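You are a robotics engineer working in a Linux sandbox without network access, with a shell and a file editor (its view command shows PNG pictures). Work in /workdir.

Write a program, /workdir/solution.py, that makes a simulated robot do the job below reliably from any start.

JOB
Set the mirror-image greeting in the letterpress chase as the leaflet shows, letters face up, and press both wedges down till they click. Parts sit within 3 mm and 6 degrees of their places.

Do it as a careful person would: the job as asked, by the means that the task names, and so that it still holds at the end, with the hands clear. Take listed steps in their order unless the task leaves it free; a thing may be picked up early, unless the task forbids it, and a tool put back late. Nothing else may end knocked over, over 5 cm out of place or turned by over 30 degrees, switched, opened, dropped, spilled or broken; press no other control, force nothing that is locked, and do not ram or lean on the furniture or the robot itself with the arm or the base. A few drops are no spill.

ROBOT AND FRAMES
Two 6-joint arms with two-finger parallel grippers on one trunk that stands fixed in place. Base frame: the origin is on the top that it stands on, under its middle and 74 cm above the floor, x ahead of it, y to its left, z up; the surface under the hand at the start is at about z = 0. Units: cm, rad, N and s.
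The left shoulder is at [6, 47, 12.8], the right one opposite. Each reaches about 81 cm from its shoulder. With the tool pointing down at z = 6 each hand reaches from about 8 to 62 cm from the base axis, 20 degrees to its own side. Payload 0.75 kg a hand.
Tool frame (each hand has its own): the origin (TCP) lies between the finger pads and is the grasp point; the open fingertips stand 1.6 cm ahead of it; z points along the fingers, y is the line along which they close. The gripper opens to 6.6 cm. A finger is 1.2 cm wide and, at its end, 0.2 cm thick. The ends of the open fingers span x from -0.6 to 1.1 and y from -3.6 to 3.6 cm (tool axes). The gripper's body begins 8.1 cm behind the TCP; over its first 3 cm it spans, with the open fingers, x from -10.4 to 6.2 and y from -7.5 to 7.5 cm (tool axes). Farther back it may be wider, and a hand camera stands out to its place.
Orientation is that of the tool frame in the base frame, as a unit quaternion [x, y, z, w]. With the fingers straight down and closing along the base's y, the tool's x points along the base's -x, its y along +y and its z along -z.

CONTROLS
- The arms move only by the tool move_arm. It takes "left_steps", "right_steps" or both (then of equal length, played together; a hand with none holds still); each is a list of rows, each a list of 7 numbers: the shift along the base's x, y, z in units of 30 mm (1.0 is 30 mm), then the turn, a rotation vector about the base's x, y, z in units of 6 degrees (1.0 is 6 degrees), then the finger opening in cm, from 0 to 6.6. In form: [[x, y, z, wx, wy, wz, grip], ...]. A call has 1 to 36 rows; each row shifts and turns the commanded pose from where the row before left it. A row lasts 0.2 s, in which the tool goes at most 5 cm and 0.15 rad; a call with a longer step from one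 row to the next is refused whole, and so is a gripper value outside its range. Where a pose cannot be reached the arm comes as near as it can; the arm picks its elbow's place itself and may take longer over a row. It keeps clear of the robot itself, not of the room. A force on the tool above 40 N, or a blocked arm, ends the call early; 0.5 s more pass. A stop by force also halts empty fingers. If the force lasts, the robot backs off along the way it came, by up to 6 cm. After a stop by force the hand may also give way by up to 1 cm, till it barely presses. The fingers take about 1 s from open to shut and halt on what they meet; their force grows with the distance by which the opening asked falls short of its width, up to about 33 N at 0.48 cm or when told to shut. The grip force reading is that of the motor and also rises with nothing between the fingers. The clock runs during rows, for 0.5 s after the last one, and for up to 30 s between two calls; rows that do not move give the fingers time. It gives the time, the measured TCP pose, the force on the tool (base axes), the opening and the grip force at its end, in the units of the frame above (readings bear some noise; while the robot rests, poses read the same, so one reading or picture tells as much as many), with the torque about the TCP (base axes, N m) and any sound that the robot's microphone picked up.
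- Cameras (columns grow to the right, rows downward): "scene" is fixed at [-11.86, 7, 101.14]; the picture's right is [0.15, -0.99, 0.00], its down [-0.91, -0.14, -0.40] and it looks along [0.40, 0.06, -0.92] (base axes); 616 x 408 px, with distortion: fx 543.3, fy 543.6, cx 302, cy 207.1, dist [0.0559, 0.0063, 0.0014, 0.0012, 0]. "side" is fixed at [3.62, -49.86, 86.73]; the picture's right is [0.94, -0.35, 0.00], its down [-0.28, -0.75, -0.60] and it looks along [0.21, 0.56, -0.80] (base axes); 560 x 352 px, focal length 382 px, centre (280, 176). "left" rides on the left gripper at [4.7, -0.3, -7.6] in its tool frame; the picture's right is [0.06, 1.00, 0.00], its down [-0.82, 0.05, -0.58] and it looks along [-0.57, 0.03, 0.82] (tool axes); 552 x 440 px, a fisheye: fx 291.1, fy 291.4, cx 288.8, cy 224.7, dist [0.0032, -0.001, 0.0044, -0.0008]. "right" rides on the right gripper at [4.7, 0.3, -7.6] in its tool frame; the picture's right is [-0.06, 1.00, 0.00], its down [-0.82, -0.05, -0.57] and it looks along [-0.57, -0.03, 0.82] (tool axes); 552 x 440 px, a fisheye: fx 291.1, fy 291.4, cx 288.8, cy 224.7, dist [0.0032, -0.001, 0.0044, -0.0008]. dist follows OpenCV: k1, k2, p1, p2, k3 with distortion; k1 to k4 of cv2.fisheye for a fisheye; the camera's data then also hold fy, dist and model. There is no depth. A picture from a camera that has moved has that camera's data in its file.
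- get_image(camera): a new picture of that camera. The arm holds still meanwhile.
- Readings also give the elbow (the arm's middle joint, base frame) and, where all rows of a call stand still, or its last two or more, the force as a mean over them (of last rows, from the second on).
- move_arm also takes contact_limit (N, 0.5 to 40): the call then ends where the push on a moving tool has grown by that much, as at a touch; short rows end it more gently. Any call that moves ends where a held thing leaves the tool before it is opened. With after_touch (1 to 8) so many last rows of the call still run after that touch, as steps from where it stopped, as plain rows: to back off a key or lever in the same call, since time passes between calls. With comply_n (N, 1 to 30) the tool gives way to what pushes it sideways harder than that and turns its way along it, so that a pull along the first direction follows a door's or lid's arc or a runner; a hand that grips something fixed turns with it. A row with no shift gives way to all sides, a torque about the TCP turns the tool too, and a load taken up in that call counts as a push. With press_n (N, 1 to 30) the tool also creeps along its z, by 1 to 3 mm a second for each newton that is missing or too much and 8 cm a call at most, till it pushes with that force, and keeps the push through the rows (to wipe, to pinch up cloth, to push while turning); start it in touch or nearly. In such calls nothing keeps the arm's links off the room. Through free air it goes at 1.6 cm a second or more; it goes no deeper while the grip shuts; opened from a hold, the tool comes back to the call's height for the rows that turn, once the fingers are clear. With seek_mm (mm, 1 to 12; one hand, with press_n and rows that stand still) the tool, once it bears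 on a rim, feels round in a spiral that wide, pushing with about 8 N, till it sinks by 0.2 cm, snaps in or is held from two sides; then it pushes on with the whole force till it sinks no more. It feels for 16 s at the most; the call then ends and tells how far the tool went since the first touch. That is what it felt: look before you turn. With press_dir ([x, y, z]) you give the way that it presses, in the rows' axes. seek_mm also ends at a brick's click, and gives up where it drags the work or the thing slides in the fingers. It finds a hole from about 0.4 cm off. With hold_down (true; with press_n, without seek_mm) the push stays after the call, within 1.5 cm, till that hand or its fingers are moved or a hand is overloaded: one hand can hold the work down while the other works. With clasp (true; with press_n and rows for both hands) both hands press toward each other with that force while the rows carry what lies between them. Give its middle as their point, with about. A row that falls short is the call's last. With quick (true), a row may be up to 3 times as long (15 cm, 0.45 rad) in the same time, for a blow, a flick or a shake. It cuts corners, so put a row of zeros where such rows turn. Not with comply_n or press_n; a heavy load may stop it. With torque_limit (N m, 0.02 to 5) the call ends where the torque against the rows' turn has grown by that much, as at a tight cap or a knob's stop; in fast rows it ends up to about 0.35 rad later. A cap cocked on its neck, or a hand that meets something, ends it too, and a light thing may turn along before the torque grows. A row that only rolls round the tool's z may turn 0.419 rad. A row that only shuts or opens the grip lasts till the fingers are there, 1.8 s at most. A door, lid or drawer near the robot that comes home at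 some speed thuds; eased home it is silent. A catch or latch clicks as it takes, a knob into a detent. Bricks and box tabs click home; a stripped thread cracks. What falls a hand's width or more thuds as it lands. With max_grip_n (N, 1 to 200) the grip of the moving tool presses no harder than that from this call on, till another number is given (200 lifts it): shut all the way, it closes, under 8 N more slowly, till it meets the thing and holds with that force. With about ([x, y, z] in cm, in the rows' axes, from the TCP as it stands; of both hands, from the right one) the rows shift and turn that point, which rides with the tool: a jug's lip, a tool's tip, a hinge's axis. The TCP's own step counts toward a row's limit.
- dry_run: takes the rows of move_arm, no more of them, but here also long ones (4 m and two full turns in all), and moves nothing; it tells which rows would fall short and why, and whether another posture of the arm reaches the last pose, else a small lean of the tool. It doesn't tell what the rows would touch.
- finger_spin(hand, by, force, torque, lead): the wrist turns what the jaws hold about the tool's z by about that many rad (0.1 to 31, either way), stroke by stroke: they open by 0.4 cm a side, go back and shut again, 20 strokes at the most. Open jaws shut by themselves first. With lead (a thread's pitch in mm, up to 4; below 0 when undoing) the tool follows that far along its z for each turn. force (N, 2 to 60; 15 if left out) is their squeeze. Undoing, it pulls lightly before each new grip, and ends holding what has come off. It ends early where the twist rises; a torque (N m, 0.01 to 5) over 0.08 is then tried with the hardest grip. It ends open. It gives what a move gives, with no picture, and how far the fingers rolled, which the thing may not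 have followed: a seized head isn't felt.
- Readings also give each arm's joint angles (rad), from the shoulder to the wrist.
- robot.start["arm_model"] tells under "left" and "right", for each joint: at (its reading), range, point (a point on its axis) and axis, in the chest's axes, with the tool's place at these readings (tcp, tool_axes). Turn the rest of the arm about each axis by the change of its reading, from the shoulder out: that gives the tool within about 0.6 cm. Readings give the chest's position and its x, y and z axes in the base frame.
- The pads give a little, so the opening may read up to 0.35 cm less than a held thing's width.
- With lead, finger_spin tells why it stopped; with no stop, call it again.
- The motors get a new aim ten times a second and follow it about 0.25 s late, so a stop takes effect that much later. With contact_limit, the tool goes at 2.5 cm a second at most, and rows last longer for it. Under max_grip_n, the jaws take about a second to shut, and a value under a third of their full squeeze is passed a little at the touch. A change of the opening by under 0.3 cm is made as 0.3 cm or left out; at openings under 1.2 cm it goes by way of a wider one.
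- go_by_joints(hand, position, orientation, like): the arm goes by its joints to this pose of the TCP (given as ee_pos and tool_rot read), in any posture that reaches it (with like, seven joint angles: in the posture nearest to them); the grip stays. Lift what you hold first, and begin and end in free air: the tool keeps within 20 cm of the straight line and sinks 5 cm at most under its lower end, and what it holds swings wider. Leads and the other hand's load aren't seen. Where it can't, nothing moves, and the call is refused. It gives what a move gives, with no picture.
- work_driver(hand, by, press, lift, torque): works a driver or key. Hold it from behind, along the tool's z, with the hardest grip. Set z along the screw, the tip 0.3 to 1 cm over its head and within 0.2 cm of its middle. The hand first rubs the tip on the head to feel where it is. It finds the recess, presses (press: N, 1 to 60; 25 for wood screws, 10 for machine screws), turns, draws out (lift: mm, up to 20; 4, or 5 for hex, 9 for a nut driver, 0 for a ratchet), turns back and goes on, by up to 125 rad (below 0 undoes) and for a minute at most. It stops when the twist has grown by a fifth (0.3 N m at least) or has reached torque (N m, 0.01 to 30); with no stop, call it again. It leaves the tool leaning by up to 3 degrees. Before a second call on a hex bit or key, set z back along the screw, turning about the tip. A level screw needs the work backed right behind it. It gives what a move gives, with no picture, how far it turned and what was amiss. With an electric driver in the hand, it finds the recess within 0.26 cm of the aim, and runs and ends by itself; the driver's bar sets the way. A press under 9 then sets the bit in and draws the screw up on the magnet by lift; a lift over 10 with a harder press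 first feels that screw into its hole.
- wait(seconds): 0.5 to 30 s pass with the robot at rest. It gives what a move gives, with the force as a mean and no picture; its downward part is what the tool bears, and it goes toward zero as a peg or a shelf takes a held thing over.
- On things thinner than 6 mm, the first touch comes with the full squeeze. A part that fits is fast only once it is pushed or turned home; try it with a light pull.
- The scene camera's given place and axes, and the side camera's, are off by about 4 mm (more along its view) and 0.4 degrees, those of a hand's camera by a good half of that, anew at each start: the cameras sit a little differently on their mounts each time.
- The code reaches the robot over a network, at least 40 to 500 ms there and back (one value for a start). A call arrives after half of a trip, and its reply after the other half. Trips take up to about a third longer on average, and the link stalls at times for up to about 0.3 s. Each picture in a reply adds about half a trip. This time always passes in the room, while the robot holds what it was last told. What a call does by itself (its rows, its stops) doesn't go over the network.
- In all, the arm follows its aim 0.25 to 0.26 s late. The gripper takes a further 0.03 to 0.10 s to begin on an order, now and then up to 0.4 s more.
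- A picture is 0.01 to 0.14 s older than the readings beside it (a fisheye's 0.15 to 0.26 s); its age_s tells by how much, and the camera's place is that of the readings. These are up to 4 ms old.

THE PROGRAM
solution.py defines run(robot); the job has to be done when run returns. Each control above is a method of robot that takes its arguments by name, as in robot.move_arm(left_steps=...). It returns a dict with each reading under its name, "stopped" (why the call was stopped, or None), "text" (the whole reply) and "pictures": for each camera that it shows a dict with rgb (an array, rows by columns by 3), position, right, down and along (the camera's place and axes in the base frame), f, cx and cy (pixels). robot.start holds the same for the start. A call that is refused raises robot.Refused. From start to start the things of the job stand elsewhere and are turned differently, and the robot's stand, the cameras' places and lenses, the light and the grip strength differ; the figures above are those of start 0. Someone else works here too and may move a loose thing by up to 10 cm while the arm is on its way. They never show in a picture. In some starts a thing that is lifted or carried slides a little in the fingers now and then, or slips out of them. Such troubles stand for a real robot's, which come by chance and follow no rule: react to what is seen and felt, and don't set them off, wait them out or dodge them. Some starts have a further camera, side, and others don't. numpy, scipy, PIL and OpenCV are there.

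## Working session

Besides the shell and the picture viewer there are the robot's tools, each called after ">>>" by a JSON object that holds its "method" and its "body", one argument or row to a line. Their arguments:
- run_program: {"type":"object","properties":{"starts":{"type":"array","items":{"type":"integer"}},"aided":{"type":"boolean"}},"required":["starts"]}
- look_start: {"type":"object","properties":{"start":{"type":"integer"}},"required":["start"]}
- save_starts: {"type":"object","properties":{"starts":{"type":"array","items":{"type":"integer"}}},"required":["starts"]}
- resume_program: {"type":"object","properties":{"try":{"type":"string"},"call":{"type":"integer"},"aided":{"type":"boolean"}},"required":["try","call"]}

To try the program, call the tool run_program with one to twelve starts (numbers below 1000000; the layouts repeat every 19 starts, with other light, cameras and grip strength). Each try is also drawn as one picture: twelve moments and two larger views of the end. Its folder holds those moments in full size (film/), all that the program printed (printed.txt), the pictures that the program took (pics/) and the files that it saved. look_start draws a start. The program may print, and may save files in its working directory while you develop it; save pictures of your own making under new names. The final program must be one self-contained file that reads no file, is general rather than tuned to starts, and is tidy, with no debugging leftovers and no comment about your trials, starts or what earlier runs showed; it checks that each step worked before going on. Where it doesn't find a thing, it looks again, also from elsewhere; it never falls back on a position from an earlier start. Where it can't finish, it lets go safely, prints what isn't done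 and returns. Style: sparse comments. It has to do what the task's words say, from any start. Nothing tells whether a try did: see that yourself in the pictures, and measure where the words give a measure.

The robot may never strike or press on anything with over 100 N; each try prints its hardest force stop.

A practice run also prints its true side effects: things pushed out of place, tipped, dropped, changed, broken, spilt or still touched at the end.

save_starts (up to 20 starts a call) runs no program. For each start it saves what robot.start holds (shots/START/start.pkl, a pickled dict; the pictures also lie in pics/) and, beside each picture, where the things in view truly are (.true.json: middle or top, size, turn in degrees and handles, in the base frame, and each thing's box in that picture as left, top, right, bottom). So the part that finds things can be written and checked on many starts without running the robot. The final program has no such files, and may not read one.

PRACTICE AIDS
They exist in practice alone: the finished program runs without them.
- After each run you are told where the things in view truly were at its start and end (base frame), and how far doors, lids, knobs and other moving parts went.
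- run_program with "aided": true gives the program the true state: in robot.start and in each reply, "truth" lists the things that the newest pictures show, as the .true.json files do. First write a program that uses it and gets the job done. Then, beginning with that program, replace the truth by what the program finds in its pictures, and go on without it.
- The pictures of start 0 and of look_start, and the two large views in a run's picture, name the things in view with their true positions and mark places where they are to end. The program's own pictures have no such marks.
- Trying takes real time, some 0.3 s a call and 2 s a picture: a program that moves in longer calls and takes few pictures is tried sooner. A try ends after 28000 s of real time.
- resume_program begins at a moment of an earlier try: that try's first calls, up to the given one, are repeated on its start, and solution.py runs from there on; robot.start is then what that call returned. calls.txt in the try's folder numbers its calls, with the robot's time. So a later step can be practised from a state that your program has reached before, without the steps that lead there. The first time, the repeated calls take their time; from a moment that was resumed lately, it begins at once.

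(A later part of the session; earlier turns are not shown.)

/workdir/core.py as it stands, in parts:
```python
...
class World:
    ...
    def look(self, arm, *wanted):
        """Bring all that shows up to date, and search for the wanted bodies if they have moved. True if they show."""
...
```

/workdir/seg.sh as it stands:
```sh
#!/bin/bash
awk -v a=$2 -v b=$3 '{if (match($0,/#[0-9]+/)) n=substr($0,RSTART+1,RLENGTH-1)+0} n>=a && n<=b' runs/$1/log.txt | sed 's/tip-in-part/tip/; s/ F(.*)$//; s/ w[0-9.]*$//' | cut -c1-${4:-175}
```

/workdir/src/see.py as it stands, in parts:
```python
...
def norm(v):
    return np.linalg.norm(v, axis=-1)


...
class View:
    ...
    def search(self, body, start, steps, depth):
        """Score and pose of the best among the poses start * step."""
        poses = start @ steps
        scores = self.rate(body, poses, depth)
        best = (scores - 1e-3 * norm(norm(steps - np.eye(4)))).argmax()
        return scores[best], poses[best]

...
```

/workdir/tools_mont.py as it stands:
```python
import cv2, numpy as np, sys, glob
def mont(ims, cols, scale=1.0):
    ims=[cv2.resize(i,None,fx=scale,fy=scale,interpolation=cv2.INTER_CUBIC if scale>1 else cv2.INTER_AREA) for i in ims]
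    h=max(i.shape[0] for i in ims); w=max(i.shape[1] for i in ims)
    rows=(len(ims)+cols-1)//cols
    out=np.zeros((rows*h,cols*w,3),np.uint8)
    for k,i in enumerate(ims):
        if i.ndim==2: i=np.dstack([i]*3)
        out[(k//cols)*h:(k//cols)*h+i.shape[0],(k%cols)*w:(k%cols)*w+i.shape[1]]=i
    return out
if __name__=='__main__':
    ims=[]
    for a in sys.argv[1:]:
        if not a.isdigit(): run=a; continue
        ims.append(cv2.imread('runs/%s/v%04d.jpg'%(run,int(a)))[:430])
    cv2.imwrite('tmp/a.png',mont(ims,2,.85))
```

View /workdir/start0/pics/000_scene.png

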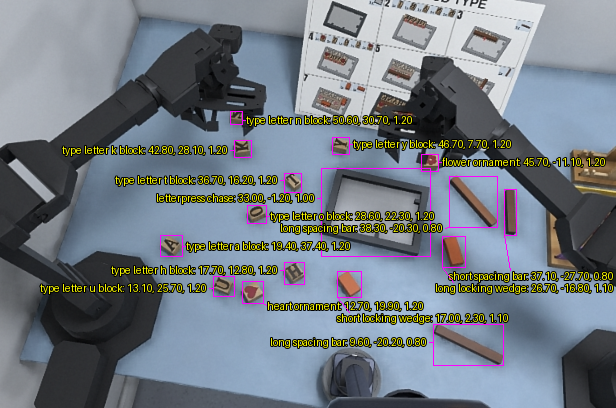

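```bash
cd /workdir && python sumlog.py 010; ./seg.sh 010_start2 195 235
```

```text
010_start1 OVERVIEW@2 | K@29 pl i | N@53 pl i | A@75 pl i | H@97 pl i | T@121 pl i | b1@144 pl i sh | he@180 pl i | U@201 pl i sh | O@234 pl i | Y@268 pl i | fl@289 pl i | b2@313 pl i | fl@337 sh | b2@348 sh | b3@361 pr i sh | w1@400 pl i | w2@421 pl i | PRESS SNAP | PRESS u452 SNAP ?
010_start2 OVERVIEW@2 OVERVIEW@36 | K@48 pl i | N@71 pl i | A@94 pl i | H@117 pl i | T@142 pl i | b1@165 pr i sh | he@198 pl i sh sh | U@244 pl i sh | b1@281 sh | he@292 sh | U@303 sh | O@315 pl i sh | Y@350 pl i sh sh | fl@395 pl i | Y@419 sh sh sh | he@441 sh | U@451 sh | Y@460 sh CONFIRM@466 ? | b1@469 sh | Y@481 sh sh CONFIRM@498 ? sh sh sh | O@531 sh | fl@540 sh u549 CONFIRM@549 ? pl PUT_DOWN@562 pr i sh | H@608 sh sh sh sh CONFIRM@638 ? | fl@641 sh | b2@652 pr u659 CONFIRM@659 ? u662 ? u664 LOSE@664 ? pr i [702 stopped in row 4 (right hand): the force on the tool passed its limit at 40 N (the reading] [707 right hand out of reach, approached as far as the arm can: row 2 (row 2: joint 5 at its en] ABANDON@708 PUT_DOWN@708 [709 right hand out of reach, approached as far as the arm can: row 3 (row 3: joint 5 at its en] [713 stopped in row 6 (right hand): the force on the tool passed its limit at 61 N (the reading] PUT_DOWN@714 [718 right hand out of reach, approached as far as the arm can: row 2 (row 2: the arm would mee] PUT_DOWN@718 [722 right hand out of reach, approached as far as the arm can: row 2 (row 2: the arm would mee] [723 stopped (right hand): the arm was blocked (hand on the robot's body); the commanded pose i] PUT_DOWN@723 [727 stopped in row 6 (right hand): the force on the tool passed its limit at 41 N (the reading] BAD he est(0.05 -0.24 0.00) y-1.4 t0.0 true(0.00 -0.25 0.00) y-1 t0 BAD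 U est(0.05 -0.17 0.00) y-0.6 t0.0 true(0.30 -0.32 0.00) y-2 t0 BAD O est(0.03 -0.04 0.00) y-0.6 t0.0 true(0.35 -0.33 0.00) y-2 t0 BAD Y est(0.10 -0.13 0.00) y0.7 t0.0 true(1.11 -2.73 0.00) y-4 t0 BAD fl est(0.19 -0.02 0.00) y0.2 t0.0 true(1.04 -0.28 0.00) y9 t0 BAD b1 est(-0.00 -0.04 0.00) y0.3 t0.0 true(0.69 -0.04 0.00) y0 t0 BAD b2 est(-1.67 22.52 5.16) y88.4 t3.3 true(-1.63 22.46 4.90) y88 t4 BAD b3 est(11.44 -38.09 -0.80) y-88.9 t0.0 true(11.39 -38.06 -0.80) y-89 t0 BAD w1 est(-2.09 -13.74 -0.80) y60.4 t0.0 true(-2.12 -13.70 -0.80) y60 t0 BAD w2 est(-23.09 -19.06 -0.80) y78.6 t0.0 true(-23.05 -19.04 -0.80) y78 t0
010_start3 OVERVIEW@2 OVERVIEW@61 | K@81 pl i | N@105 pr u116 i | A@130 pl i | H@157 pl i | T@181 pl i sh | b1@217 pr i sh | he@253 pl i sh sh | U@298 pl i | O@321 pr i | U@346 sh | O@359 sh | Y@370 pl i | fl@391 pl i | K@414 sh sh sh sh sh | T@463 sh CONFIRM@469 ? u472 ? u474 LOSE@474 ? ? ? ? ? ? ? ? ? ? ? ? ? ? ? ? ? ? ? ? ? ? ? ? OVERVIEW@520 ? ? ? ? ? ? ? ? ? ? ? ? ? ? ? ? [556 left hand out of reach, approached as far as the arm can: row 11 (row 11: the arm would me] ? ? ? ? ? ? ? ? ? ? ? ? ? ? ? ? ? ? ? ? ? ? ? ? ? ? ? ? ? ? ? ? ? ? ? ? ? ? ? [637 right hand out of reach, approached as far as the arm can: row 11 (row 11: the arm would m] OVERVIEW@639 ? ? ? ? ? ? ? ? ? ? ? ? ? ? ? [673 left hand out of reach, approached as far as the arm can: row 8 (row 8: the arm would meet] ? [676 left hand out of reach, approached as far as the arm can: row 2 (row 2: the arm would meet] ? ? ? ? ? ? ? ? ? ? ? ? ? ? ? ? ? ? ? ? ? ? ? ? ? [733 right hand out of reach, approached as far as the arm can: row 14 (row 14: the arm would m] ? ? ? ? ? ? ? ? ? ? ? ? ? ? ? ? ? [769 right hand out of reach, approached as far as the arm can: row 14 (row 14: the arm would m] ? ? [775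 stopped in row 17 (right hand): the force on the tool passed its limit at 49 N (the readin] ? ? ? ? OVERVIEW@779 BAD N est(0.11 -0.02 0.00) y0.3 t0.0 true(1.73 -0.00 0.00) y-1 t0 BAD A est(0.06 -0.04 0.00) y-1.9 t0.0 true(1.87 -0.16 0.00) y-3 t0 BAD H est(-0.02 -0.10 0.00) y-0.5 t0.0 true(1.92 -0.09 0.00) y-3 t0 BAD he est(0.03 -0.51 0.00) y1.3 t0.0 true(0.08 -0.52 0.00) y1 t0 BAD U est(-0.02 -0.48 0.00) y0.1 t0.0 true(0.11 -0.54 0.00) y1 t0 BAD O est(0.01 -0.56 0.00) y0.6 t0.0 true(0.12 -0.53 0.00) y0 t0 BAD Y est(0.06 -0.54 0.00) y-0.2 t0.0 true(0.14 -0.52 0.00) y0 t0 BAD fl est(0.18 -0.56 0.00) y0.1 t0.0 true(0.23 -0.49 0.00) y0 t0 BAD b1 est(0.34 -0.37 0.00) y-1.3 t0.0 true(0.37 -0.35 0.00) y-1 t0 BAD b2 est(-3.54 44.67 -0.80) y-25.3 t0.0 true(-3.31 44.64 -0.80) y-26 t0 BAD b3 est(-9.94 20.04 -0.80) y62.6 t0.0 true(-9.86 20.00 -0.80) y62 t0 BAD w1 est(26.04 25.33 -0.80) y80.1 t0.0 true(26.10 25.20 -0.80) y80 t0 BAD w2 est(8.92 30.54 -0.80) y-45.8 t0.0 true(9.05 30.42 -0.80) y-46 t0
010_start5 OVERVIEW@2 OVERVIEW@41 | K@49 pl i sh | N@83 pl i | A@104 pl i | H@125 pr i sh | T@162 pl pl i sh | b1@205 pr i sh | he@238 pl i sh | U@273 pl i sh | O@306 pl i | b1@329 sh | O@342 sh | Y@352 pl i sh sh sh | fl@412 pl i | b1@435 sh | fl@448 sh | b2@460 pr i sh | b3@491 pr i sh u515 | w1@524 pr i | w2@547 pr i | PRESS SNAP | PRESS SNAP ?
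010_start7 OVERVIEW@2 | K@46 pl u52 CONFIRM@52 ? u54 ? u56 LOSE@56 ? pl PUT_DOWN@68 pl i | N@100 pl i | A@122 pl i | H@145 pl i | T@167 pl i | b1@191 pr i sh | he@232 pl i sh | U@264 pl i sh | O@299 pl i sh | Y@333 pl i sh | fl@367 [dry] [dry] [dry] [dry] [dry] pl PUT_DOWN@387 pl i sh | b2@429 pl i sh | b3@460 pr i sh | w1@494 pr PUT_DOWN@505 pl i | w2@537 pr i u553 u559 u572 u578 u583 u590 u595 ABANDON@595 PUT_DOWN@595 pr i | b3@626 sh | PRESS SNAP | PRESS SNAP ?
010_start9 OVERVIEW@2 | K@28 pl i | N@52 pl i | A@74 [dry] [dry] [dry] pl PUT_DOWN@91 pl i | H@122 pl i | T@145 pr i | b1@169 pr i sh | he@202 pl i | U@226 pl i | O@250 pl i | Y@271 pl i sh sh | fl@316 pl i sh | b2@354 pr i sh | b3@385 pr i sh u410 | w1@420 pl i | w2@445 pr i | PRESS SNAP | PRESS SNAP ?
  #195 go r (26.9 -1.5 1.7) miss(-0.05 0.10 -0.02) (-0.2 0.2 -0.1)
  #196 go r (26.9 -1.5 6.2) miss(-0.05 -0.04 -0.36) (-0.2 0.1 0.1)
  #197 grip 6.6 -> 6.61 f0
  #198 look r ch:178/0.98 b1:49/0.98 b1 est(0.12 -0.03 0.00) y-0.4 t0.0 true(0.18 -0.01 0.00) y-1 t0
#198 t313 SET he
  plans [(2.9, 'l', 'in'), (3.7, 'l', 'in'), (4.6, 'l', 'in')]
#198 t313 PARK right
  #199 go r (23.0 -33.0 25.0) miss(-0.24 -0.00 0.55) (0.9 -1.1 -0.1)
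#201 t317 PICK left he (-0.4 0.0 2.9)lean0 yaw180
  #202 go l (29.6 26.2 9.5) miss(-0.19 -0.04 -0.24) (0.6 0.6 -0.0)
  #203 go l (23.0 28.3 6.2) miss(0.17 -0.27 0.34) (-0.4 -0.6 -0.1)
  #204 look l he:58/1.00 tip(-0.30 0.01 6.55) lean0.9
  #205 go l (23.0 28.3 3.1) miss(0.16 0.16 -0.20) (0.3 0.0 0.0)
  #206 look l he:68/0.97 tip(0.05 -0.24 2.91) lean0.2
  #207 go l (23.0 28.3 1.3) miss(0.14 -0.00 -0.06) (0.2 0.4 0.1)
  #208 grip 0.0 -> 2.88 f26
  #209 go l (23.1 28.4 6.2) miss(0.09 -0.14 0.17) (-0.4 -0.4 -0.4)
  #210 look l he:56/0.80 tip(-0.07 0.01 1.26) lean1.1
#210 t330 INSERT left he (-6.9 -0.2 0.8)
  #211 go l (23.6 -4.7 6.2) miss(-0.13 0.11 -0.65) (0.8 0.3 0.2)
  #212 look l ch:73/0.89 he:47/0.72 b1:16/0.56 he est(0.31 -0.20 3.52) y0.6 t0.5 true(0.34 -0.20 3.40) y0 t1 tip(-0.07 0.01 1.26) lean1.1
  #213 go l (23.6 -4.8 4.8) miss(0.16 0.05 -0.08) (0.1 0.1 0.1)
  #214 look l ch:69/0.80 K:32/0.62 he:48/0.73 b1:15/0.47 he est(0.58 -0.32 2.61) y0.1 t0.1 true(0.57 -0.21 2.50) y0 t1 tip(-0.07 0.01 1.26) lean1.0
  #215 go l (23.6 -4.8 2.4) miss(0.16 -0.01 -0.00) (0.0 -0.0 0.1)
  #216 go l (22.8 -4.6 2.4) miss(0.66 -0.37 -0.03) (-0.3 -0.1 -0.0)
  #217 go l (22.8 -4.6 2.4) miss(0.67 -0.34 0.12) (-0.5 -0.1 0.1)
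  #218 go l (22.8 -4.6 2.4) miss(0.64 -0.33 0.01) (-0.5 -0.3 0.1)
  #219 look l ch:65/0.80 K:14/0.50 A:31/0.39 he:50/0.70 b1:13/0.62 he est(0.47 -0.17 0.30) y0.3 t0.6 true(0.48 -0.17 0.20) y0 t1 tip(-0.06 0.01 1.24) lean0.7
#219 t342 RELEASE left
  #221 grip 4.4 -> 4.26 f0
  #222 go l (23.8 -4.9 6.2) miss(-0.00 -0.06 -0.30) (0.2 0.1 -0.1)
  #223 look l ch:88/0.62 he:64/0.78 b1:28/0.07 he est(0.40 -0.45 0.00) y-1.3 t0.0 true(0.48 -0.50 0.00) y-1 t0
#223 t347 SET he
#223 t347 SHOVE he (0.0 1.0 0.0)
#223 t347 PARK left
  #224 go l (31.0 40.0 19.0) miss(-0.28 0.12 0.40) (-0.2 -1.1 -0.3)
  #225 go r (24.6 -6.6 5.2) miss(-0.01 -0.22 -0.59) (-0.6 0.4 0.0)
  #226 look r ch:112/0.62 he:51/0.69 he est(0.42 -0.49 0.00) y-1.2 t0.0 true(0.48 -0.50 0.00) y-1 t0
  #227 go r (24.6 -6.7 3.6) miss(0.05 -0.04 -0.09) (-0.1 0.3 -0.1)
  #228 go r (24.6 -6.7 2.2) miss(-0.00 -0.03 -0.02) (-0.2 0.2 -0.1)
  #229 go r (24.0 -5.6 2.2) miss(0.08 -0.08 0.15) (-0.1 -0.1 -0.3)
  #230 go r (24.2 -6.1 2.2) miss(-0.13 0.14 -0.10) (-0.2 -0.1 0.2)
  #231 go r (24.2 -6.1 6.2) miss(0.07 0.01 -0.03) (-0.1 -0.2 -0.0)
  #232 grip 6.6 -> 6.61 f0
  #233 look r ch:234/0.82 he:55/0.84 he est(0.49 -0.01 0.00) y-0.2 t0.0 true(0.54 0.03 0.00) y-1 t0
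#233 t367 SET he
#233 t367 SHOVE he (-1.0 -0.0 -0.0)
  #234 go r (25.2 -3.2 5.2) miss(-0.10 0.03 0.16) (-0.1 0.2 -0.3)
  #235 look r ch:138/0.70 he:49/0.82 he est(0.50 -0.02 0.00) y-0.1 t0.0 true(0.54 0.03 0.00) y-1 t0
```

```bash
cd /workdir && ./seg.sh 010_start2 630 720 230
```

```text
  #630 go r (29.5 4.6 2.2) miss(0.31 0.18 1.05) (1.3 -0.3 -0.2)
#630 t996 SET H
#630 t996 SHOVE H (-1.0 -0.0 -0.0)
  #631 go r (29.7 4.9 5.2) miss(-0.56 -0.20 -1.71) (-1.9 0.4 0.4)
  #632 go r (29.6 -1.3 3.5) miss(-0.40 -0.08 -0.69) (-1.0 0.4 0.2)
  #633 go r (29.5 4.6 5.2) miss(0.05 -0.13 -0.06) (-0.7 -0.2 -0.1)
  #634 look r ch:102/0.92 H:38/0.00 T:35/0.31 O:27/0.30 Y:21/0.05 fl:21/0.10 H est(0.27 0.01 0.00) y0.5 t0.0 true(-0.00 -0.26 0.00) y0 t0
  #635 go r (29.5 4.6 3.6) miss(-0.07 -0.03 0.06) (-0.2 -0.1 0.3)
  #636 go r (29.5 4.6 2.2) miss(0.25 0.26 1.14) (1.4 -0.0 -0.3)
  #637 go r (29.5 4.6 2.2) miss(0.27 0.29 1.13) (1.4 -0.2 -0.2)
  #638 go r (29.5 4.6 2.2) miss(0.27 0.31 1.12) (1.5 -0.3 -0.2)
#638 t1012 CONFIRM H
#638 t1012 INSPECT (27.6 3.6 0.8) H
  #639 go r (29.6 5.0 6.2) miss(-0.51 -0.52 -2.22) (-2.6 0.9 0.2)
  #640 go r (26.1 -0.0 9.0) miss(-0.13 -0.11 -0.84) (-0.7 0.1 0.5)
  #641 look r ch:159/0.91 H:39/0.82 T:38/0.08 U:33/0.58 O:36/0.28 Y:30/0.10 fl:40/0.17 H est(0.04 -0.25 0.00) y0.2 t0.0 true(-0.00 -0.26 0.00) y0 t0
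#641 t1016 SET fl
#641 t1016 SHOVE fl (0.0 1.0 0.0)
  #642 go r (32.4 -2.1 5.2) miss(-0.49 -0.28 -0.58) (-0.6 0.7 0.1)
  #643 look r ch:71/0.63 T:41/0.12 O:36/0.17 Y:30/0.03 fl:31/0.06 fl est(0.10 -0.36 0.00) y0.9 t0.0 true(0.05 -0.90 0.00) y-4 t0
  #644 go r (32.4 -2.1 3.6) miss(-0.01 -0.03 0.14) (-0.0 0.2 0.2)
  #645 go r (32.4 -2.1 2.2) miss(0.06 -0.03 0.14) (0.1 -0.2 -0.2)
  #646 go r (32.0 -1.2 2.2) miss(0.24 -0.15 0.15) (0.3 0.0 -0.2)
  #647 go r (32.0 -1.2 2.2) miss(0.25 -0.16 0.15) (0.3 0.0 -0.2)
  #648 go r (32.0 -1.2 2.2) miss(0.25 -0.16 0.15) (0.3 0.0 -0.2)
  #649 go r (32.2 -1.6 2.2) miss(-0.10 0.03 -0.30) (-0.1 0.2 0.0)
  #650 go r (32.2 -1.6 6.2) miss(0.02 0.00 -0.15) (-0.3 0.1 0.1)
  #651 grip 6.6 -> 6.58 f0
  #652 look r ch:132/0.85 H:43/0.40 O:32/0.12 Y:36/0.00 fl:42/0.93 fl est(0.19 -0.01 0.00) y0.2 t0.0 true(0.15 -0.05 0.00) y0 t0
#652 t1036 SET b2
  plans [(0.5, 'r', 'in'), (0.7, 'r', 'in'), (1.4, 'r', 'in')]
#654 t1036 PICK right b2 (-0.7 0.0 2.3)lean8 yaw180
  #656 go r (29.3 -31.9 6.2) miss(0.27 -0.16 0.65) (0.6 -1.5 -0.2)
  #657 look r b2:80/1.00 tip(0.24 -0.07 6.80) lean9.3
  #658 go r (29.4 -31.9 2.6) miss(0.15 -0.11 -0.01) (-0.3 -0.2 0.5)
  #659 look r b2:80/0.00 tip(0.31 -0.10 2.60) lean8.2 UNSEEN
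#659 t1050 CONFIRM b2
#659 t1050 INSPECT (29.4 -31.9 0.0) b2
  #660 go r (29.7 -32.1 6.2) miss(-0.07 -0.14 -0.06) (-0.2 -0.1 -0.1)
  #661 go r (32.8 -29.8 9.0) miss(0.05 -0.12 -0.30) (-0.3 0.6 0.1)
  #662 look r ch:17/0.18 he:13/0.38 b2:88/0.99 tip(-1.88 -3.95 8.71) lean0.7 UNSEEN
#662 t1055 INSPECT (35.4 -26.3 0.0) b2
  #663 go r (35.4 -26.3 8.0) miss(0.02 0.14 0.08) (-0.3 0.2 0.0)
  #664 look r ch:68/0.41 he:13/0.31 b2:81/1.00 tip(-0.02 0.10 8.08) lean0.3 UNSEEN
#664 t1058 LOSE b2
#664 t1058 SET b2
#664 t1058 INSPECT (35.4 -26.3 0.0)
  #665 go r (35.4 -26.3 11.0) miss(-0.04 0.03 0.17) (0.2 -0.1 -0.3)
  #666 look r ch:79/0.38 he:13/0.38 b2:83/0.96 +b2 tip(0.01 -0.06 11.16) lean0.2
  plans [(0.1, 'r', 'in'), (0.3, 'r', 'in'), (0.3, 'r', 'in')]
#668 t1060 PICK right b2 (0.4 0.0 2.4)lean0 yaw-0
  #669 go r (35.4 -26.3 6.2) miss(-0.04 -0.05 -0.15) (0.4 0.2 -0.2)
  #670 look r b2:80/1.00 tip(0.21 -0.10 6.05) lean0.4
  #671 go r (35.4 -26.3 2.6) miss(-0.09 0.08 0.08) (0.2 -0.0 0.1)
  #672 look r b2:80/1.00 w1:55/0.62 tip(-0.05 -0.03 2.68) lean0.3
  #673 go r (35.4 -26.3 0.9) miss(-0.10 -0.01 -0.04) (-0.1 0.0 0.1)
  #674 grip 0.0 -> 1.48 f25
  #675 go r (35.3 -26.3 6.2) miss(-0.05 0.15 0.05) (0.1 -0.1 0.1)
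  #676 look r b2:62/1.00 tip(-0.14 0.00 0.83) lean0.1
#676 t1076 INSERT right b2 (-2.1 -2.5 0.8)
  #677 go r (28.7 -4.7 6.2) miss(-0.46 0.21 -0.28) (-0.5 0.2 -0.0)
  #678 look r ch:81/0.79 H:16/0.38 U:33/0.39 O:38/0.11 b2:57/0.81 b2 est(0.00 -0.85 4.31) y0.1 t0.5 true(-0.06 -0.89 4.30) y0 t0 tip(-0.13 0.00 0.84) lean0.1
  #679 go r (28.7 -4.7 4.3) miss(0.13 -0.04 0.01) (-0.1 -0.0 0.2)
  #680 look r ch:79/0.76 H:12/0.58 O:37/0.16 b2:62/0.84 b2 est(0.55 -1.16 2.71) y0.3 t0.3 true(0.47 -1.16 2.70) y0 t0 tip(-0.12 -0.00 0.84) lean0.3
  #681 go r (28.7 -4.7 1.8) miss(0.55 0.37 1.74) (1.8 -1.2 -0.0)
  #682 go r (28.7 -4.7 1.8) miss(0.48 0.35 1.34) (1.9 -1.2 -0.1)
  #683 go r (28.7 -4.7 1.8) miss(0.27 0.37 1.08) (1.6 -0.5 0.1)
  #684 go r (28.8 -4.2 6.2) miss(-0.49 -0.68 -2.23) (-2.7 1.7 -0.3)
  #685 go r (28.7 -4.7 6.2) miss(-0.33 -0.23 -1.38) (-1.4 0.7 0.3)
  #686 look r ch:73/0.79 U:35/0.46 O:33/0.21 b2:68/0.57 b2 est(0.34 -1.39 3.34) y-0.4 t9.7 true(0.02 -1.39 2.10) y1 t18 tip(-0.25 0.04 0.76) lean11.3
  #687 go r (28.6 -4.7 4.3) miss(-0.14 -0.10 -0.39) (-0.2 0.1 0.0)
  #688 look r ch:89/0.83 U:33/0.58 O:28/0.21 b2:63/0.67 b2 est(0.28 -1.19 2.36) y-0.0 t0.4 true(0.25 -1.16 2.10) y1 t9 tip(-0.25 0.04 0.74) lean11.5
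  #689 go r (28.6 -4.7 4.2) miss(0.01 0.08 0.18) (-0.1 0.0 -0.1)
  #690 go r (28.6 -4.7 1.7) miss(0.52 -0.03 0.97) (0.8 -0.4 -0.3)
  #691 go r (28.6 -4.7 1.7) miss(0.52 -0.02 0.95) (1.3 -0.8 -0.4)
  #692 go r (28.6 -4.7 1.7) miss(0.25 -0.01 0.92) (0.8 -0.4 -0.2)
  #693 go r (28.8 -4.6 6.2) miss(-0.57 -0.22 -2.13) (-2.2 1.3 0.3)
  #694 go r (28.6 -4.7 6.2) miss(-0.28 0.04 -0.90) (-1.0 0.6 -0.0)
  #695 look r ch:115/0.83 U:33/0.55 O:28/0.18 b2:64/0.67 b2 est(-0.11 -1.07 3.94) y1.4 t22.7 true(0.07 -1.07 2.80) y1 t17 tip(0.25 0.03 0.49) lean35.1
  #696 go r (29.0 -4.5 4.0) miss(-0.06 0.11 -0.19) (-0.2 -0.2 -0.1)
  #697 look r ch:112/0.86 U:34/0.50 O:27/0.26 b2:64/0.67 b2 est(0.74 -0.89 3.13) y0.1 t2.6 true(1.06 -0.90 2.40) y-1 t5 tip(-0.17 -0.02 -0.16) lean37.3
  #698 go r (28.7 -4.8 3.3) miss(-0.29 0.05 -0.30) (-0.3 0.7 0.5)
  #699 go r (28.7 -4.8 3.3) miss(0.03 0.05 0.02) (0.0 -0.4 0.2)
  #700 go r (28.7 -4.8 0.8) miss(0.03 0.16 1.74) (0.9 -0.5 -0.0)
  #701 go r (28.7 -4.8 0.8) miss(0.15 0.23 1.71) (1.3 -0.2 0.2)
   #702 move_arm says: stopped in row 4 (right hand): the force on the tool passed its limit at 40 N (the readings are from after the stop); the commanded pose is now the measured one
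  #703 go r (28.7 -4.8 0.8) miss(0.20 0.25 1.73) (1.8 -0.2 0.3)
  #704 go r (28.8 -4.4 6.2) miss(-0.02 0.28 -2.02) (-1.0 -0.2 -0.5)
  #705 go r (28.7 -4.8 6.2) miss(-0.17 0.17 -1.51) (-0.5 0.5 0.1)
  #706 look r ch:108/0.82 U:33/0.61 O:16/0.56 b2:54/0.81 b2 est(0.70 -0.95 4.24) y0.3 t21.0 true(0.43 -1.03 2.30) y0 t17 tip(-0.76 -0.03 -0.12) lean58.9
   #707 move_arm says: right hand out of reach, approached as far as the arm can: row 2 (row 2: joint 5 at its end (1 is at the shoulder); short by 0.5 cm and 0.052 rad)
  #708 go r (28.2 -5.0 3.4) miss(-0.31 -0.38 -0.18) (6.9 -16.4 0.7)
#708 t1119 ABANDON right
#708 t1119 PUT_DOWN right b2 (15.0 -15.0 0.0)
   #709 move_arm says: right hand out of reach, approached as far as the arm can: row 3 (row 3: joint 5 at its end (1 is at the shoulder); short by 1.4 cm and 0.0 rad)
  #710 go r (28.1 -5.5 6.2) miss(-0.33 -0.19 -3.09) (-1.0 0.6 -0.0)
  #711 go r (14.7 -15.7 6.2) miss(0.30 0.66 0.25) (0.5 -0.3 0.0)
  #712 look r b2:63/1.00 tip(-0.72 -0.02 -0.05) lean54.5
   #713 move_arm says: stopped in row 6 (right hand): the force on the tool passed its limit at 61 N (the readings are from after the stop); the commanded pose is now the measured one
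  #714 go r (14.7 -15.6 0.9) miss(0.48 0.42 4.26) (1.0 0.5 0.4)
#714 t1127 PUT_DOWN right b2 (15.0 -15.0 0.0)
  #715 go r (14.9 -15.0 6.2) miss(-0.04 -0.07 -0.02) (0.2 -0.1 -0.1)
  #716 go r (15.6 -15.3 6.2) miss(0.27 -0.28 0.08) (-0.0 -0.1 -1.0)
  #717 look r ch:92/0.84 U:29/0.14 O:16/0.12 fl:16/0.00 b2:62/1.00 tip(-0.72 -0.02 -0.06) lean54.5
   #718 move_arm says: right hand out of reach, approached as far as the arm can: row 2 (row 2: the arm would meet the robot's body; short by 1.1 cm and 0.0 rad)
  #718 go r (15.6 -15.3 0.9) miss(-0.04 -0.25 5.07) (-0.4 0.2 -0.2)
#718 t1134 PUT_DOWN right b2 (18.0 12.0 0.0)
  #719 go r (31.5 -2.0 6.1) miss(-0.11 0.25 0.40) (0.7 0.4 0.4)
  #720 go r (18.6 12.4 6.2) miss(0.08 0.15 -0.17) (-0.1 -0.1 0.4)
```

```bash
cd /workdir && python tools_mont.py 010_start2 214 219 223 226 && ls runs/010_start2 | head -30; ls runs/010_start2/film | head -20
```

```text
c0048.pkl
c0071.pkl
c0094.pkl
c0117.pkl
c0142.pkl
c0165.pkl
c0189.pkl
c0198.pkl
c0223.pkl
c0233.pkl
c0244.pkl
c0270.pkl
c0281.pkl
c0292.pkl
c0303.pkl
c0315.pkl
c0339.pkl
c0350.pkl
c0373.pkl
c0384.pkl
c0395.pkl
c0419.pkl
c0425.pkl
c0432.pkl
c0441.pkl
c0451.pkl
c0460.pkl
c0469.pkl
c0481.pkl
c0492.pkl
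00_0s.png
01_37s.png
02_91s.png
03_135s.png
04_190s.png
05_264s.png
06_406s.png
07_566s.png
08_700s.png
09_822s.png
10_1016s.png
11_1156s.png
```

View /workdir/tmp/a.png

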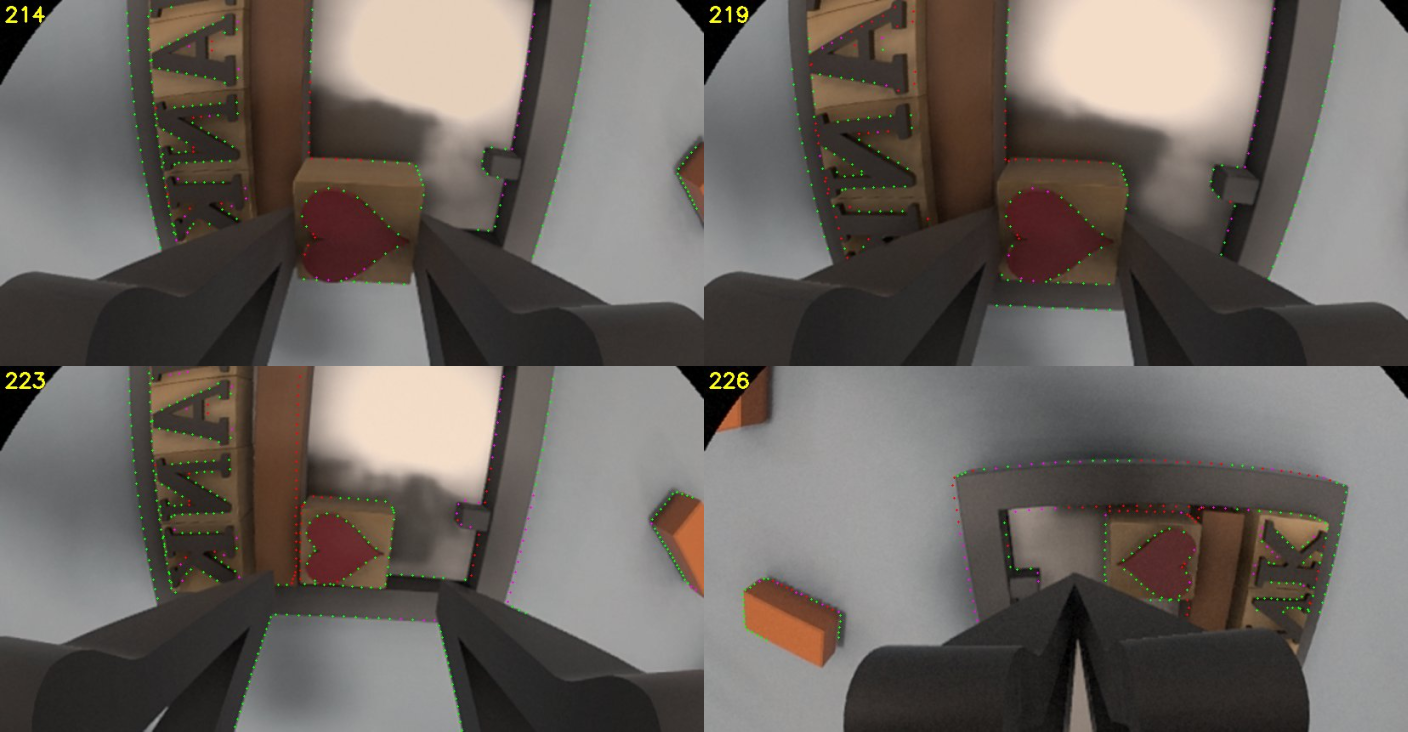

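```bash
cd /workdir && python tools_mont.py 010_start7 553 559 548 572 2>&1 | tail -1; ./seg.sh 010_start7 545 566 200; python - <<'E'
import re,glob
for d in sorted(glob.glob('runs/0[01][09]_*')):
    try: L=open(d+'/log.txt').read().split('\n')
    except: continue
    prev=None; held=False; out=[]
    for l in L:
        if 'grip 0.0' in l: held=True; prev=None
        if 'RELEASE' in l: held=False
        m=re.search(r'#(\d+) look.*tip-in-part\((\S+) (\S+) (\S+)\) lean(\S+)',l)
        if m and held:
            v=[float(m[i]) for i in (2,3,4,5)]
            if prev and (max(abs(a-b) for a,b in zip(v[:3],prev[:3]))>.15 or abs(v[3]-prev[3])>4): out.append((m[1],prev,v))
            prev=v
    print(d,out[:5])
E
```

```text
TypeError: 'NoneType' object is not subscriptable
  #545 look r ch:31/0.74 w2:47/0.79 fi:84/0.46 tip(-0.12 -0.11 3.24) lean16.3
  #546 go r (24.1 -22.7 1.4) miss(0.02 0.07 0.01) (0.1 0.0 -0.0)
  #547 grip 0.0 -> 2.28 f33
  #548 go r (24.1 -22.7 6.2) miss(-0.11 -0.27 0.25) (0.7 -0.1 -0.1)
  #549 look r ch:32/0.88 w2:35/0.80 tip(0.02 -0.17 1.34) lean16.3
#549 t662 INSERT right w2 (6.9 1.2 0.8)
  #550 go r (25.1 6.3 6.2) miss(-0.09 0.19 -0.63) (-0.6 0.2 -0.5)
  #551 look r ch:91/0.70 b3:16/0.56 w2:26/0.77 w2 est(0.15 0.33 3.41) y-0.6 t0.4 true(0.10 0.28 3.40) y-1 t2 tip(0.01 -0.17 1.33) lean16.2
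  #552 go r (25.2 6.4 4.1) miss(0.00 0.05 -0.19) (-0.2 0.1 0.2)
  #553 look r ch:72/0.68 b3:15/0.53 w2:26/0.38 w2 est(0.05 -0.07 1.88) y0.2 t0.1 true(-0.00 -0.12 1.80) y0 t2 tip(0.01 -0.17 1.33) lean16.2 UNSEEN
  #554 go r (25.2 6.4 4.1) miss(0.04 0.18 -0.26) (-0.8 0.2 -0.1)
  #555 go r (25.2 6.4 4.1) miss(0.04 0.12 -0.43) (-0.4 0.1 0.1)
  #556 go r (25.2 6.4 4.1) miss(-0.01 -0.03 -0.14) (-0.1 -0.0 0.1)
  #557 go r (25.2 6.4 2.7) miss(0.01 -0.01 0.49) (0.3 -0.1 -0.1)
  #558 go r (25.2 6.4 2.7) miss(0.10 -0.18 0.34) (0.4 -0.2 0.4)
  #559 look r ch:61/0.69 w2:25/0.36 w2 est(0.18 -0.25 0.90) y0.3 t0.7 true(0.10 -0.22 0.90) y0 t3 tip(0.01 -0.17 1.33) lean16.2 UNSEEN
  #560 go r (25.0 6.7 6.2) miss(0.00 -0.09 -0.43) (-0.6 0.3 0.0)
  #561 go r (25.2 6.4 6.2) miss(-0.02 -0.00 -0.16) (-0.1 -0.0 -0.2)
  #562 look r ch:98/0.79 b3:13/0.38 w2:26/0.85 w2 est(0.03 -0.07 3.94) y-0.5 t0.5 true(-0.00 -0.12 3.90) y-1 t2 tip(0.02 -0.17 1.35) lean16.1
  #563 go r (25.2 6.4 4.2) miss(0.07 -0.10 0.29) (0.2 -0.2 -0.1)
  #564 go r (25.2 6.4 4.2) miss(0.17 -0.01 -0.11) (-0.2 -0.0 0.1)
  #565 go r (25.2 6.4 4.2) miss(-0.05 -0.03 0.18) (-0.1 0.0 0.3)
  #566 look r ch:72/0.69 he:14/0.64 b3:15/0.47 w2:28/0.57 w2 est(0.06 0.01 2.25) y0.1 t0.2 true(-0.00 -0.22 2.20) y0 t2 tip(-0.04 -0.18 1.31) lean15.8
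runs/009_start0 [('487', [0.07, -0.0, 1.45, 7.8], [0.29, 0.03, 1.45, 7.8])]
runs/009_start12 []
runs/009_start17 []
runs/009_start4 []
runs/010_start1 [('192', [0.08, 0.01, 1.32, 1.7], [0.12, 0.0, 1.52, 1.1])]
runs/010_start2 [('686', [-0.12, -0.0, 0.84, 0.3], [-0.25, 0.04, 0.76, 11.3]), ('695', [-0.25, 0.04, 0.74, 11.5], [0.25, 0.03, 0.49, 35.1]), ('697', [0.25, 0.03, 0.49, 35.1], [-0.17, -0.02, -0.16, 37.3]), ('706', [-0.17, -0.02, -0.16, 37.3], [-0.76, -0.03, -0.12, 58.9]), ('712', [-0.76, -0.03, -0.12, 58.9], [-0.72, -0.02, -0.05, 54.5])]
runs/010_start3 []
runs/010_start5 []
runs/010_start7 [('528', [0.06, -0.0, 1.36, 0.2], [0.05, -0.01, 1.54, 0.6])]
runs/010_start9 []
```

```bash
cd /workdir && ./seg.sh 010_start3 766 780 200; cat b2.py; ls shots | head -30; ls runs/010_start3/film; cat runs/010_start3/printed.txt | tail
```

```text
  #766 look r fi:84/0.58
#766 t1075 INSPECT (31.4 -81.3 1.2)
  #767 go r (21.9 -68.5 8.0) miss(0.08 0.26 0.33) (-0.3 -0.2 -0.1)
  #768 look r fi:84/0.14
#768 t1079 INSPECT (19.6 -49.9 1.2)
   #769 move_arm says: right hand out of reach, approached as far as the arm can: row 14 (row 14: the arm would meet the robot's body; short by 2.0 cm and 0.105 rad)
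  #770 go r (19.6 -49.9 8.0) miss(1.17 4.46 0.61) (2.7 -2.8 -11.4)
  #771 look r fi:84/0.48
#771 t1083 INSPECT (25.9 -49.8 1.2)
  #772 go r (25.9 -49.8 8.0) miss(-0.00 0.07 0.07) (-0.4 -0.1 0.1)
  #773 look r fi:84/0.40
#773 t1085 INSPECT (38.8 -91.1 1.2)
  #774 go r (29.9 -14.4 8.1) miss(-0.10 0.05 -0.31) (-0.1 0.0 0.1)
   #775 move_arm says: stopped in row 17 (right hand): the force on the tool passed its limit at 49 N (the readings are from after the stop); the commanded pose is now the measured one
  #776 go r (26.9 -75.0 8.0) miss(-9.32 -15.74 0.14) (5.7 3.2 33.2)
  #777 look r fi:84/0.38
#777 t1093 INSPECT (34.3 -60.7 1.2)
  #778 go r (27.1 -57.2 8.0) miss(-0.09 0.08 0.50) (-0.2 -1.1 -0.8)
  #779 look r fi:84/0.43
#779 t1097 INSPECT (37.6 -94.4 1.2)
#779 t1097 INSPECT (32.3 -100.6 1.2)
#779 t1097 INSPECT (47.2 -98.1 1.2)
#779 t1097 OVERVIEW
#779 t1097 PARK left
  #780 go l (31.0 40.0 19.0) miss(-0.11 0.03 0.17) (-0.2 -0.2 -0.1)
#780 t1098 PARK right
from devtools import *
import pickle,json,time
from tools_mont import mont
ims=[]
for i in range(19):
    st=pickle.load(open(f'shots/{i}/start.pkl','rb'))
    class R:
        start=st
        def get_image(s,camera): return st
    j=Job(R()); j.park=lambda a:None; j.overview(); j.parked=set()
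    tt=truth_poses(sum((json.load(open(f'shots/{i}/pics/000_{c}.true.json'))['things'] for c in('scene','left','right')),[]))
    seen={}
    for n,T,t in tt: seen[(n,round(T[0,3]),round(T[1,3]))]=T
    used=set()
    for (n,_,_),T in seen.items():
        if n=='chase': j.chase.T=T; continue
        if n=='long bar': n='second long bar' if 'first long bar' in used else 'first long bar'
        used.add(n); j.parts[n].T=T; j.parts[n].known=True
    far=[s for s in j.spots if all(p.distance(s)>1.5 for p in j.parts.values())]; ns=len(j.spots); j.spots=[]
    o=[];t0=time.time()
    for n,p in j.parts.items():
        if not p.known: o.append(abbr(n)+'?'); continue
        c,arm,g,par,goal=j.plans(p)[0]
        if c>5 or not par: o.append('%s:%s%.0f%s'%(abbr(n),arm.side[0],c,'' if par else 'R'))
    print(i,'spots',ns,len(far),' '.join(o),'%.1fs'%(time.time()-t0))
    im=np.dstack([np.uint8(j.room>0)*255]*3); 
    for p in j.bodies(): cv2.circle(im,(int(p.T[1,3]+80),int(p.T[0,3]+20)),1,(0,255,0),-1)
    for s in far: cv2.circle(im,(int(s[1]+80),int(s[0]+20)),1,(0,0,255),-1)
    ims.append(np.pad(im[::-1,::-1],((1,1),(1,1),(0,0)),constant_values=128))
cv2.imwrite('tmp/a.png',mont(ims,5,1.6))
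0
1
10
11
12
13
14
15
16
17
18
2
3
4
5
6
7
8
9
00_0s.png
01_41s.png
02_93s.png
03_124s.png
04_197s.png
05_280s.png
06_433s.png
07_609s.png
08_740s.png
09_867s.png
10_1017s.png
11_1103s.png
Not done: could not find: T
calls 783 sim 1103 real 881 cpu 89
```

```bash
cd /workdir && cat devtools.py && python - <<'E'
from devtools import *
import json
P=[];C=[];oth={}
for i in range(19):
    th=sum((json.load(open(f'shots/{i}/pics/000_{c}.true.json'))['things'] for c in('scene','left','right')),[])
    for t in th:
        n=t['name']
        if any(k in n for k in('letter ','ornament','bar','wedge')): P.append(t['centre'][:2])
        elif 'chase' in n: C.append([*t['centre'][:2],t['yaw']])
        else: oth.setdefault(n,[]).append([*t['centre'],*t['size']] if 'size' in t else t['centre'])
P=np.array(P);C=np.unique(np.array(C),axis=0)
print(P.min(0),P.max(0),np.linalg.norm(P,axis=1).min(),np.linalg.norm(P,axis=1).max());print(C.min(0),C.max(0))
for k,v in oth.items(): v=np.array(v);print(k,len(v),v.min(0),v.max(0))
E
```

```text
from core import *
np.set_printoptions(suppress=True,precision=2,linewidth=190)
def abbr(n): return {'first long bar':'b1','second long bar':'b2','short bar':'b3','long wedge':'w1','short wedge':'w2','heart':'he','flower':'fl','chase':'ch','fingers':'fi'}.get(n,n)
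def truth_poses(tr):
    out=[]
    for t in tr:
        n=t['name'].replace('type letter ','').replace(' block','').replace('letterpress ','').replace(' ornament','').replace(' spacing','').replace(' locking','')
        n=n.upper() if len(n)==1 else n
        out.append((n,pose((*t['centre'][:2],t['foot_top_z'][0]),Z*(t['yaw']+(90 if n=='short wedge' else 0))*DEG),t))
    return out
def truth_of(b,tt):
    c=[x for x in tt if x[0]==b.name or x[0]=='long bar' and 'long bar' in b.name]
    return min(c,key=lambda x:norm(x[1][:3,3]-b.world()[:3,3])) if c else None
def errors(w,tt,dp=0,da=0):
    o=[]
    for b in w.bodies():
        t=truth_of(b,tt)
        if t is None: continue
        T=b.world(); d=T[:3,3]-t[1][:3,3]; a=wrap(yaw_of(T)-yaw_of(t[1]),getattr(b,'period',2*np.pi))/DEG
        if norm(d[:2])>dp or abs(a)>da: o.append('%s(%.1f %.1f %.0f)'%(abbr(b.name),d[0],d[1],a))
    return ' '.join(o)
def overlay(w,a,s=1.5,view=None):
    v=view or w.view; e=v.edges(w.bodies()+[a.fingers]); off,good=v.match(e,2)
    im=cv2.resize((v.image[...,::-1]*130).clip(0,255).astype(np.uint8),None,fx=s,fy=s,interpolation=cv2.INTER_CUBIC)
    for u,o,g,b in zip(e['uv'],off,good,e['bold']|e['relief']):
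        if b: cv2.circle(im,tuple(np.round((u+.5)*s-.5).astype(int)),1,(0,255,0) if g>.3 and abs(o)<1.3 else (0,0,255) if g<=.3 else (255,0,255),-1)
    return im
[  6.2 -32.2] [60. 46.] 8.78179936004006 65.27388451746992
[  15.8   -3.3 -176. ] [ 40.1  12.8 180. ]
```

```bash
cd /workdir && python b2.py
```

```text
0 spots 17 2 A:l9R 0.1s
1 spots 18 3 N:l8 b3:r5 0.1s
2 spots 9 5 b3:r20R 0.1s
3 spots 9 6 w1:r5 0.1s
4 spots 12 0 T:l5 0.1s
5 spots 10 5  0.1s
6 spots 12 2 H:l9 b1:r5 w1:r8R w2:r7 0.2s
7 spots 12 3 A:l8 b2:r1012 w1:r8R 0.1s
8 spots 14 4  0.1s
9 spots 14 1  0.1s
10 spots 12 4  0.1s
11 spots 9 4 A:l6 H:l8R T:l8R fl:l5 0.1s
12 spots 15 1 Y:l13R 0.1s
13 spots 15 1 w1:r6 0.1s
14 spots 12 1  0.1s
15 spots 17 3 A:l10R T:r6 0.1s
16 spots 9 4 N:l6 0.1s
17 spots 18 5  0.1s
18 spots 19 4 b1:r15 0.1s
```

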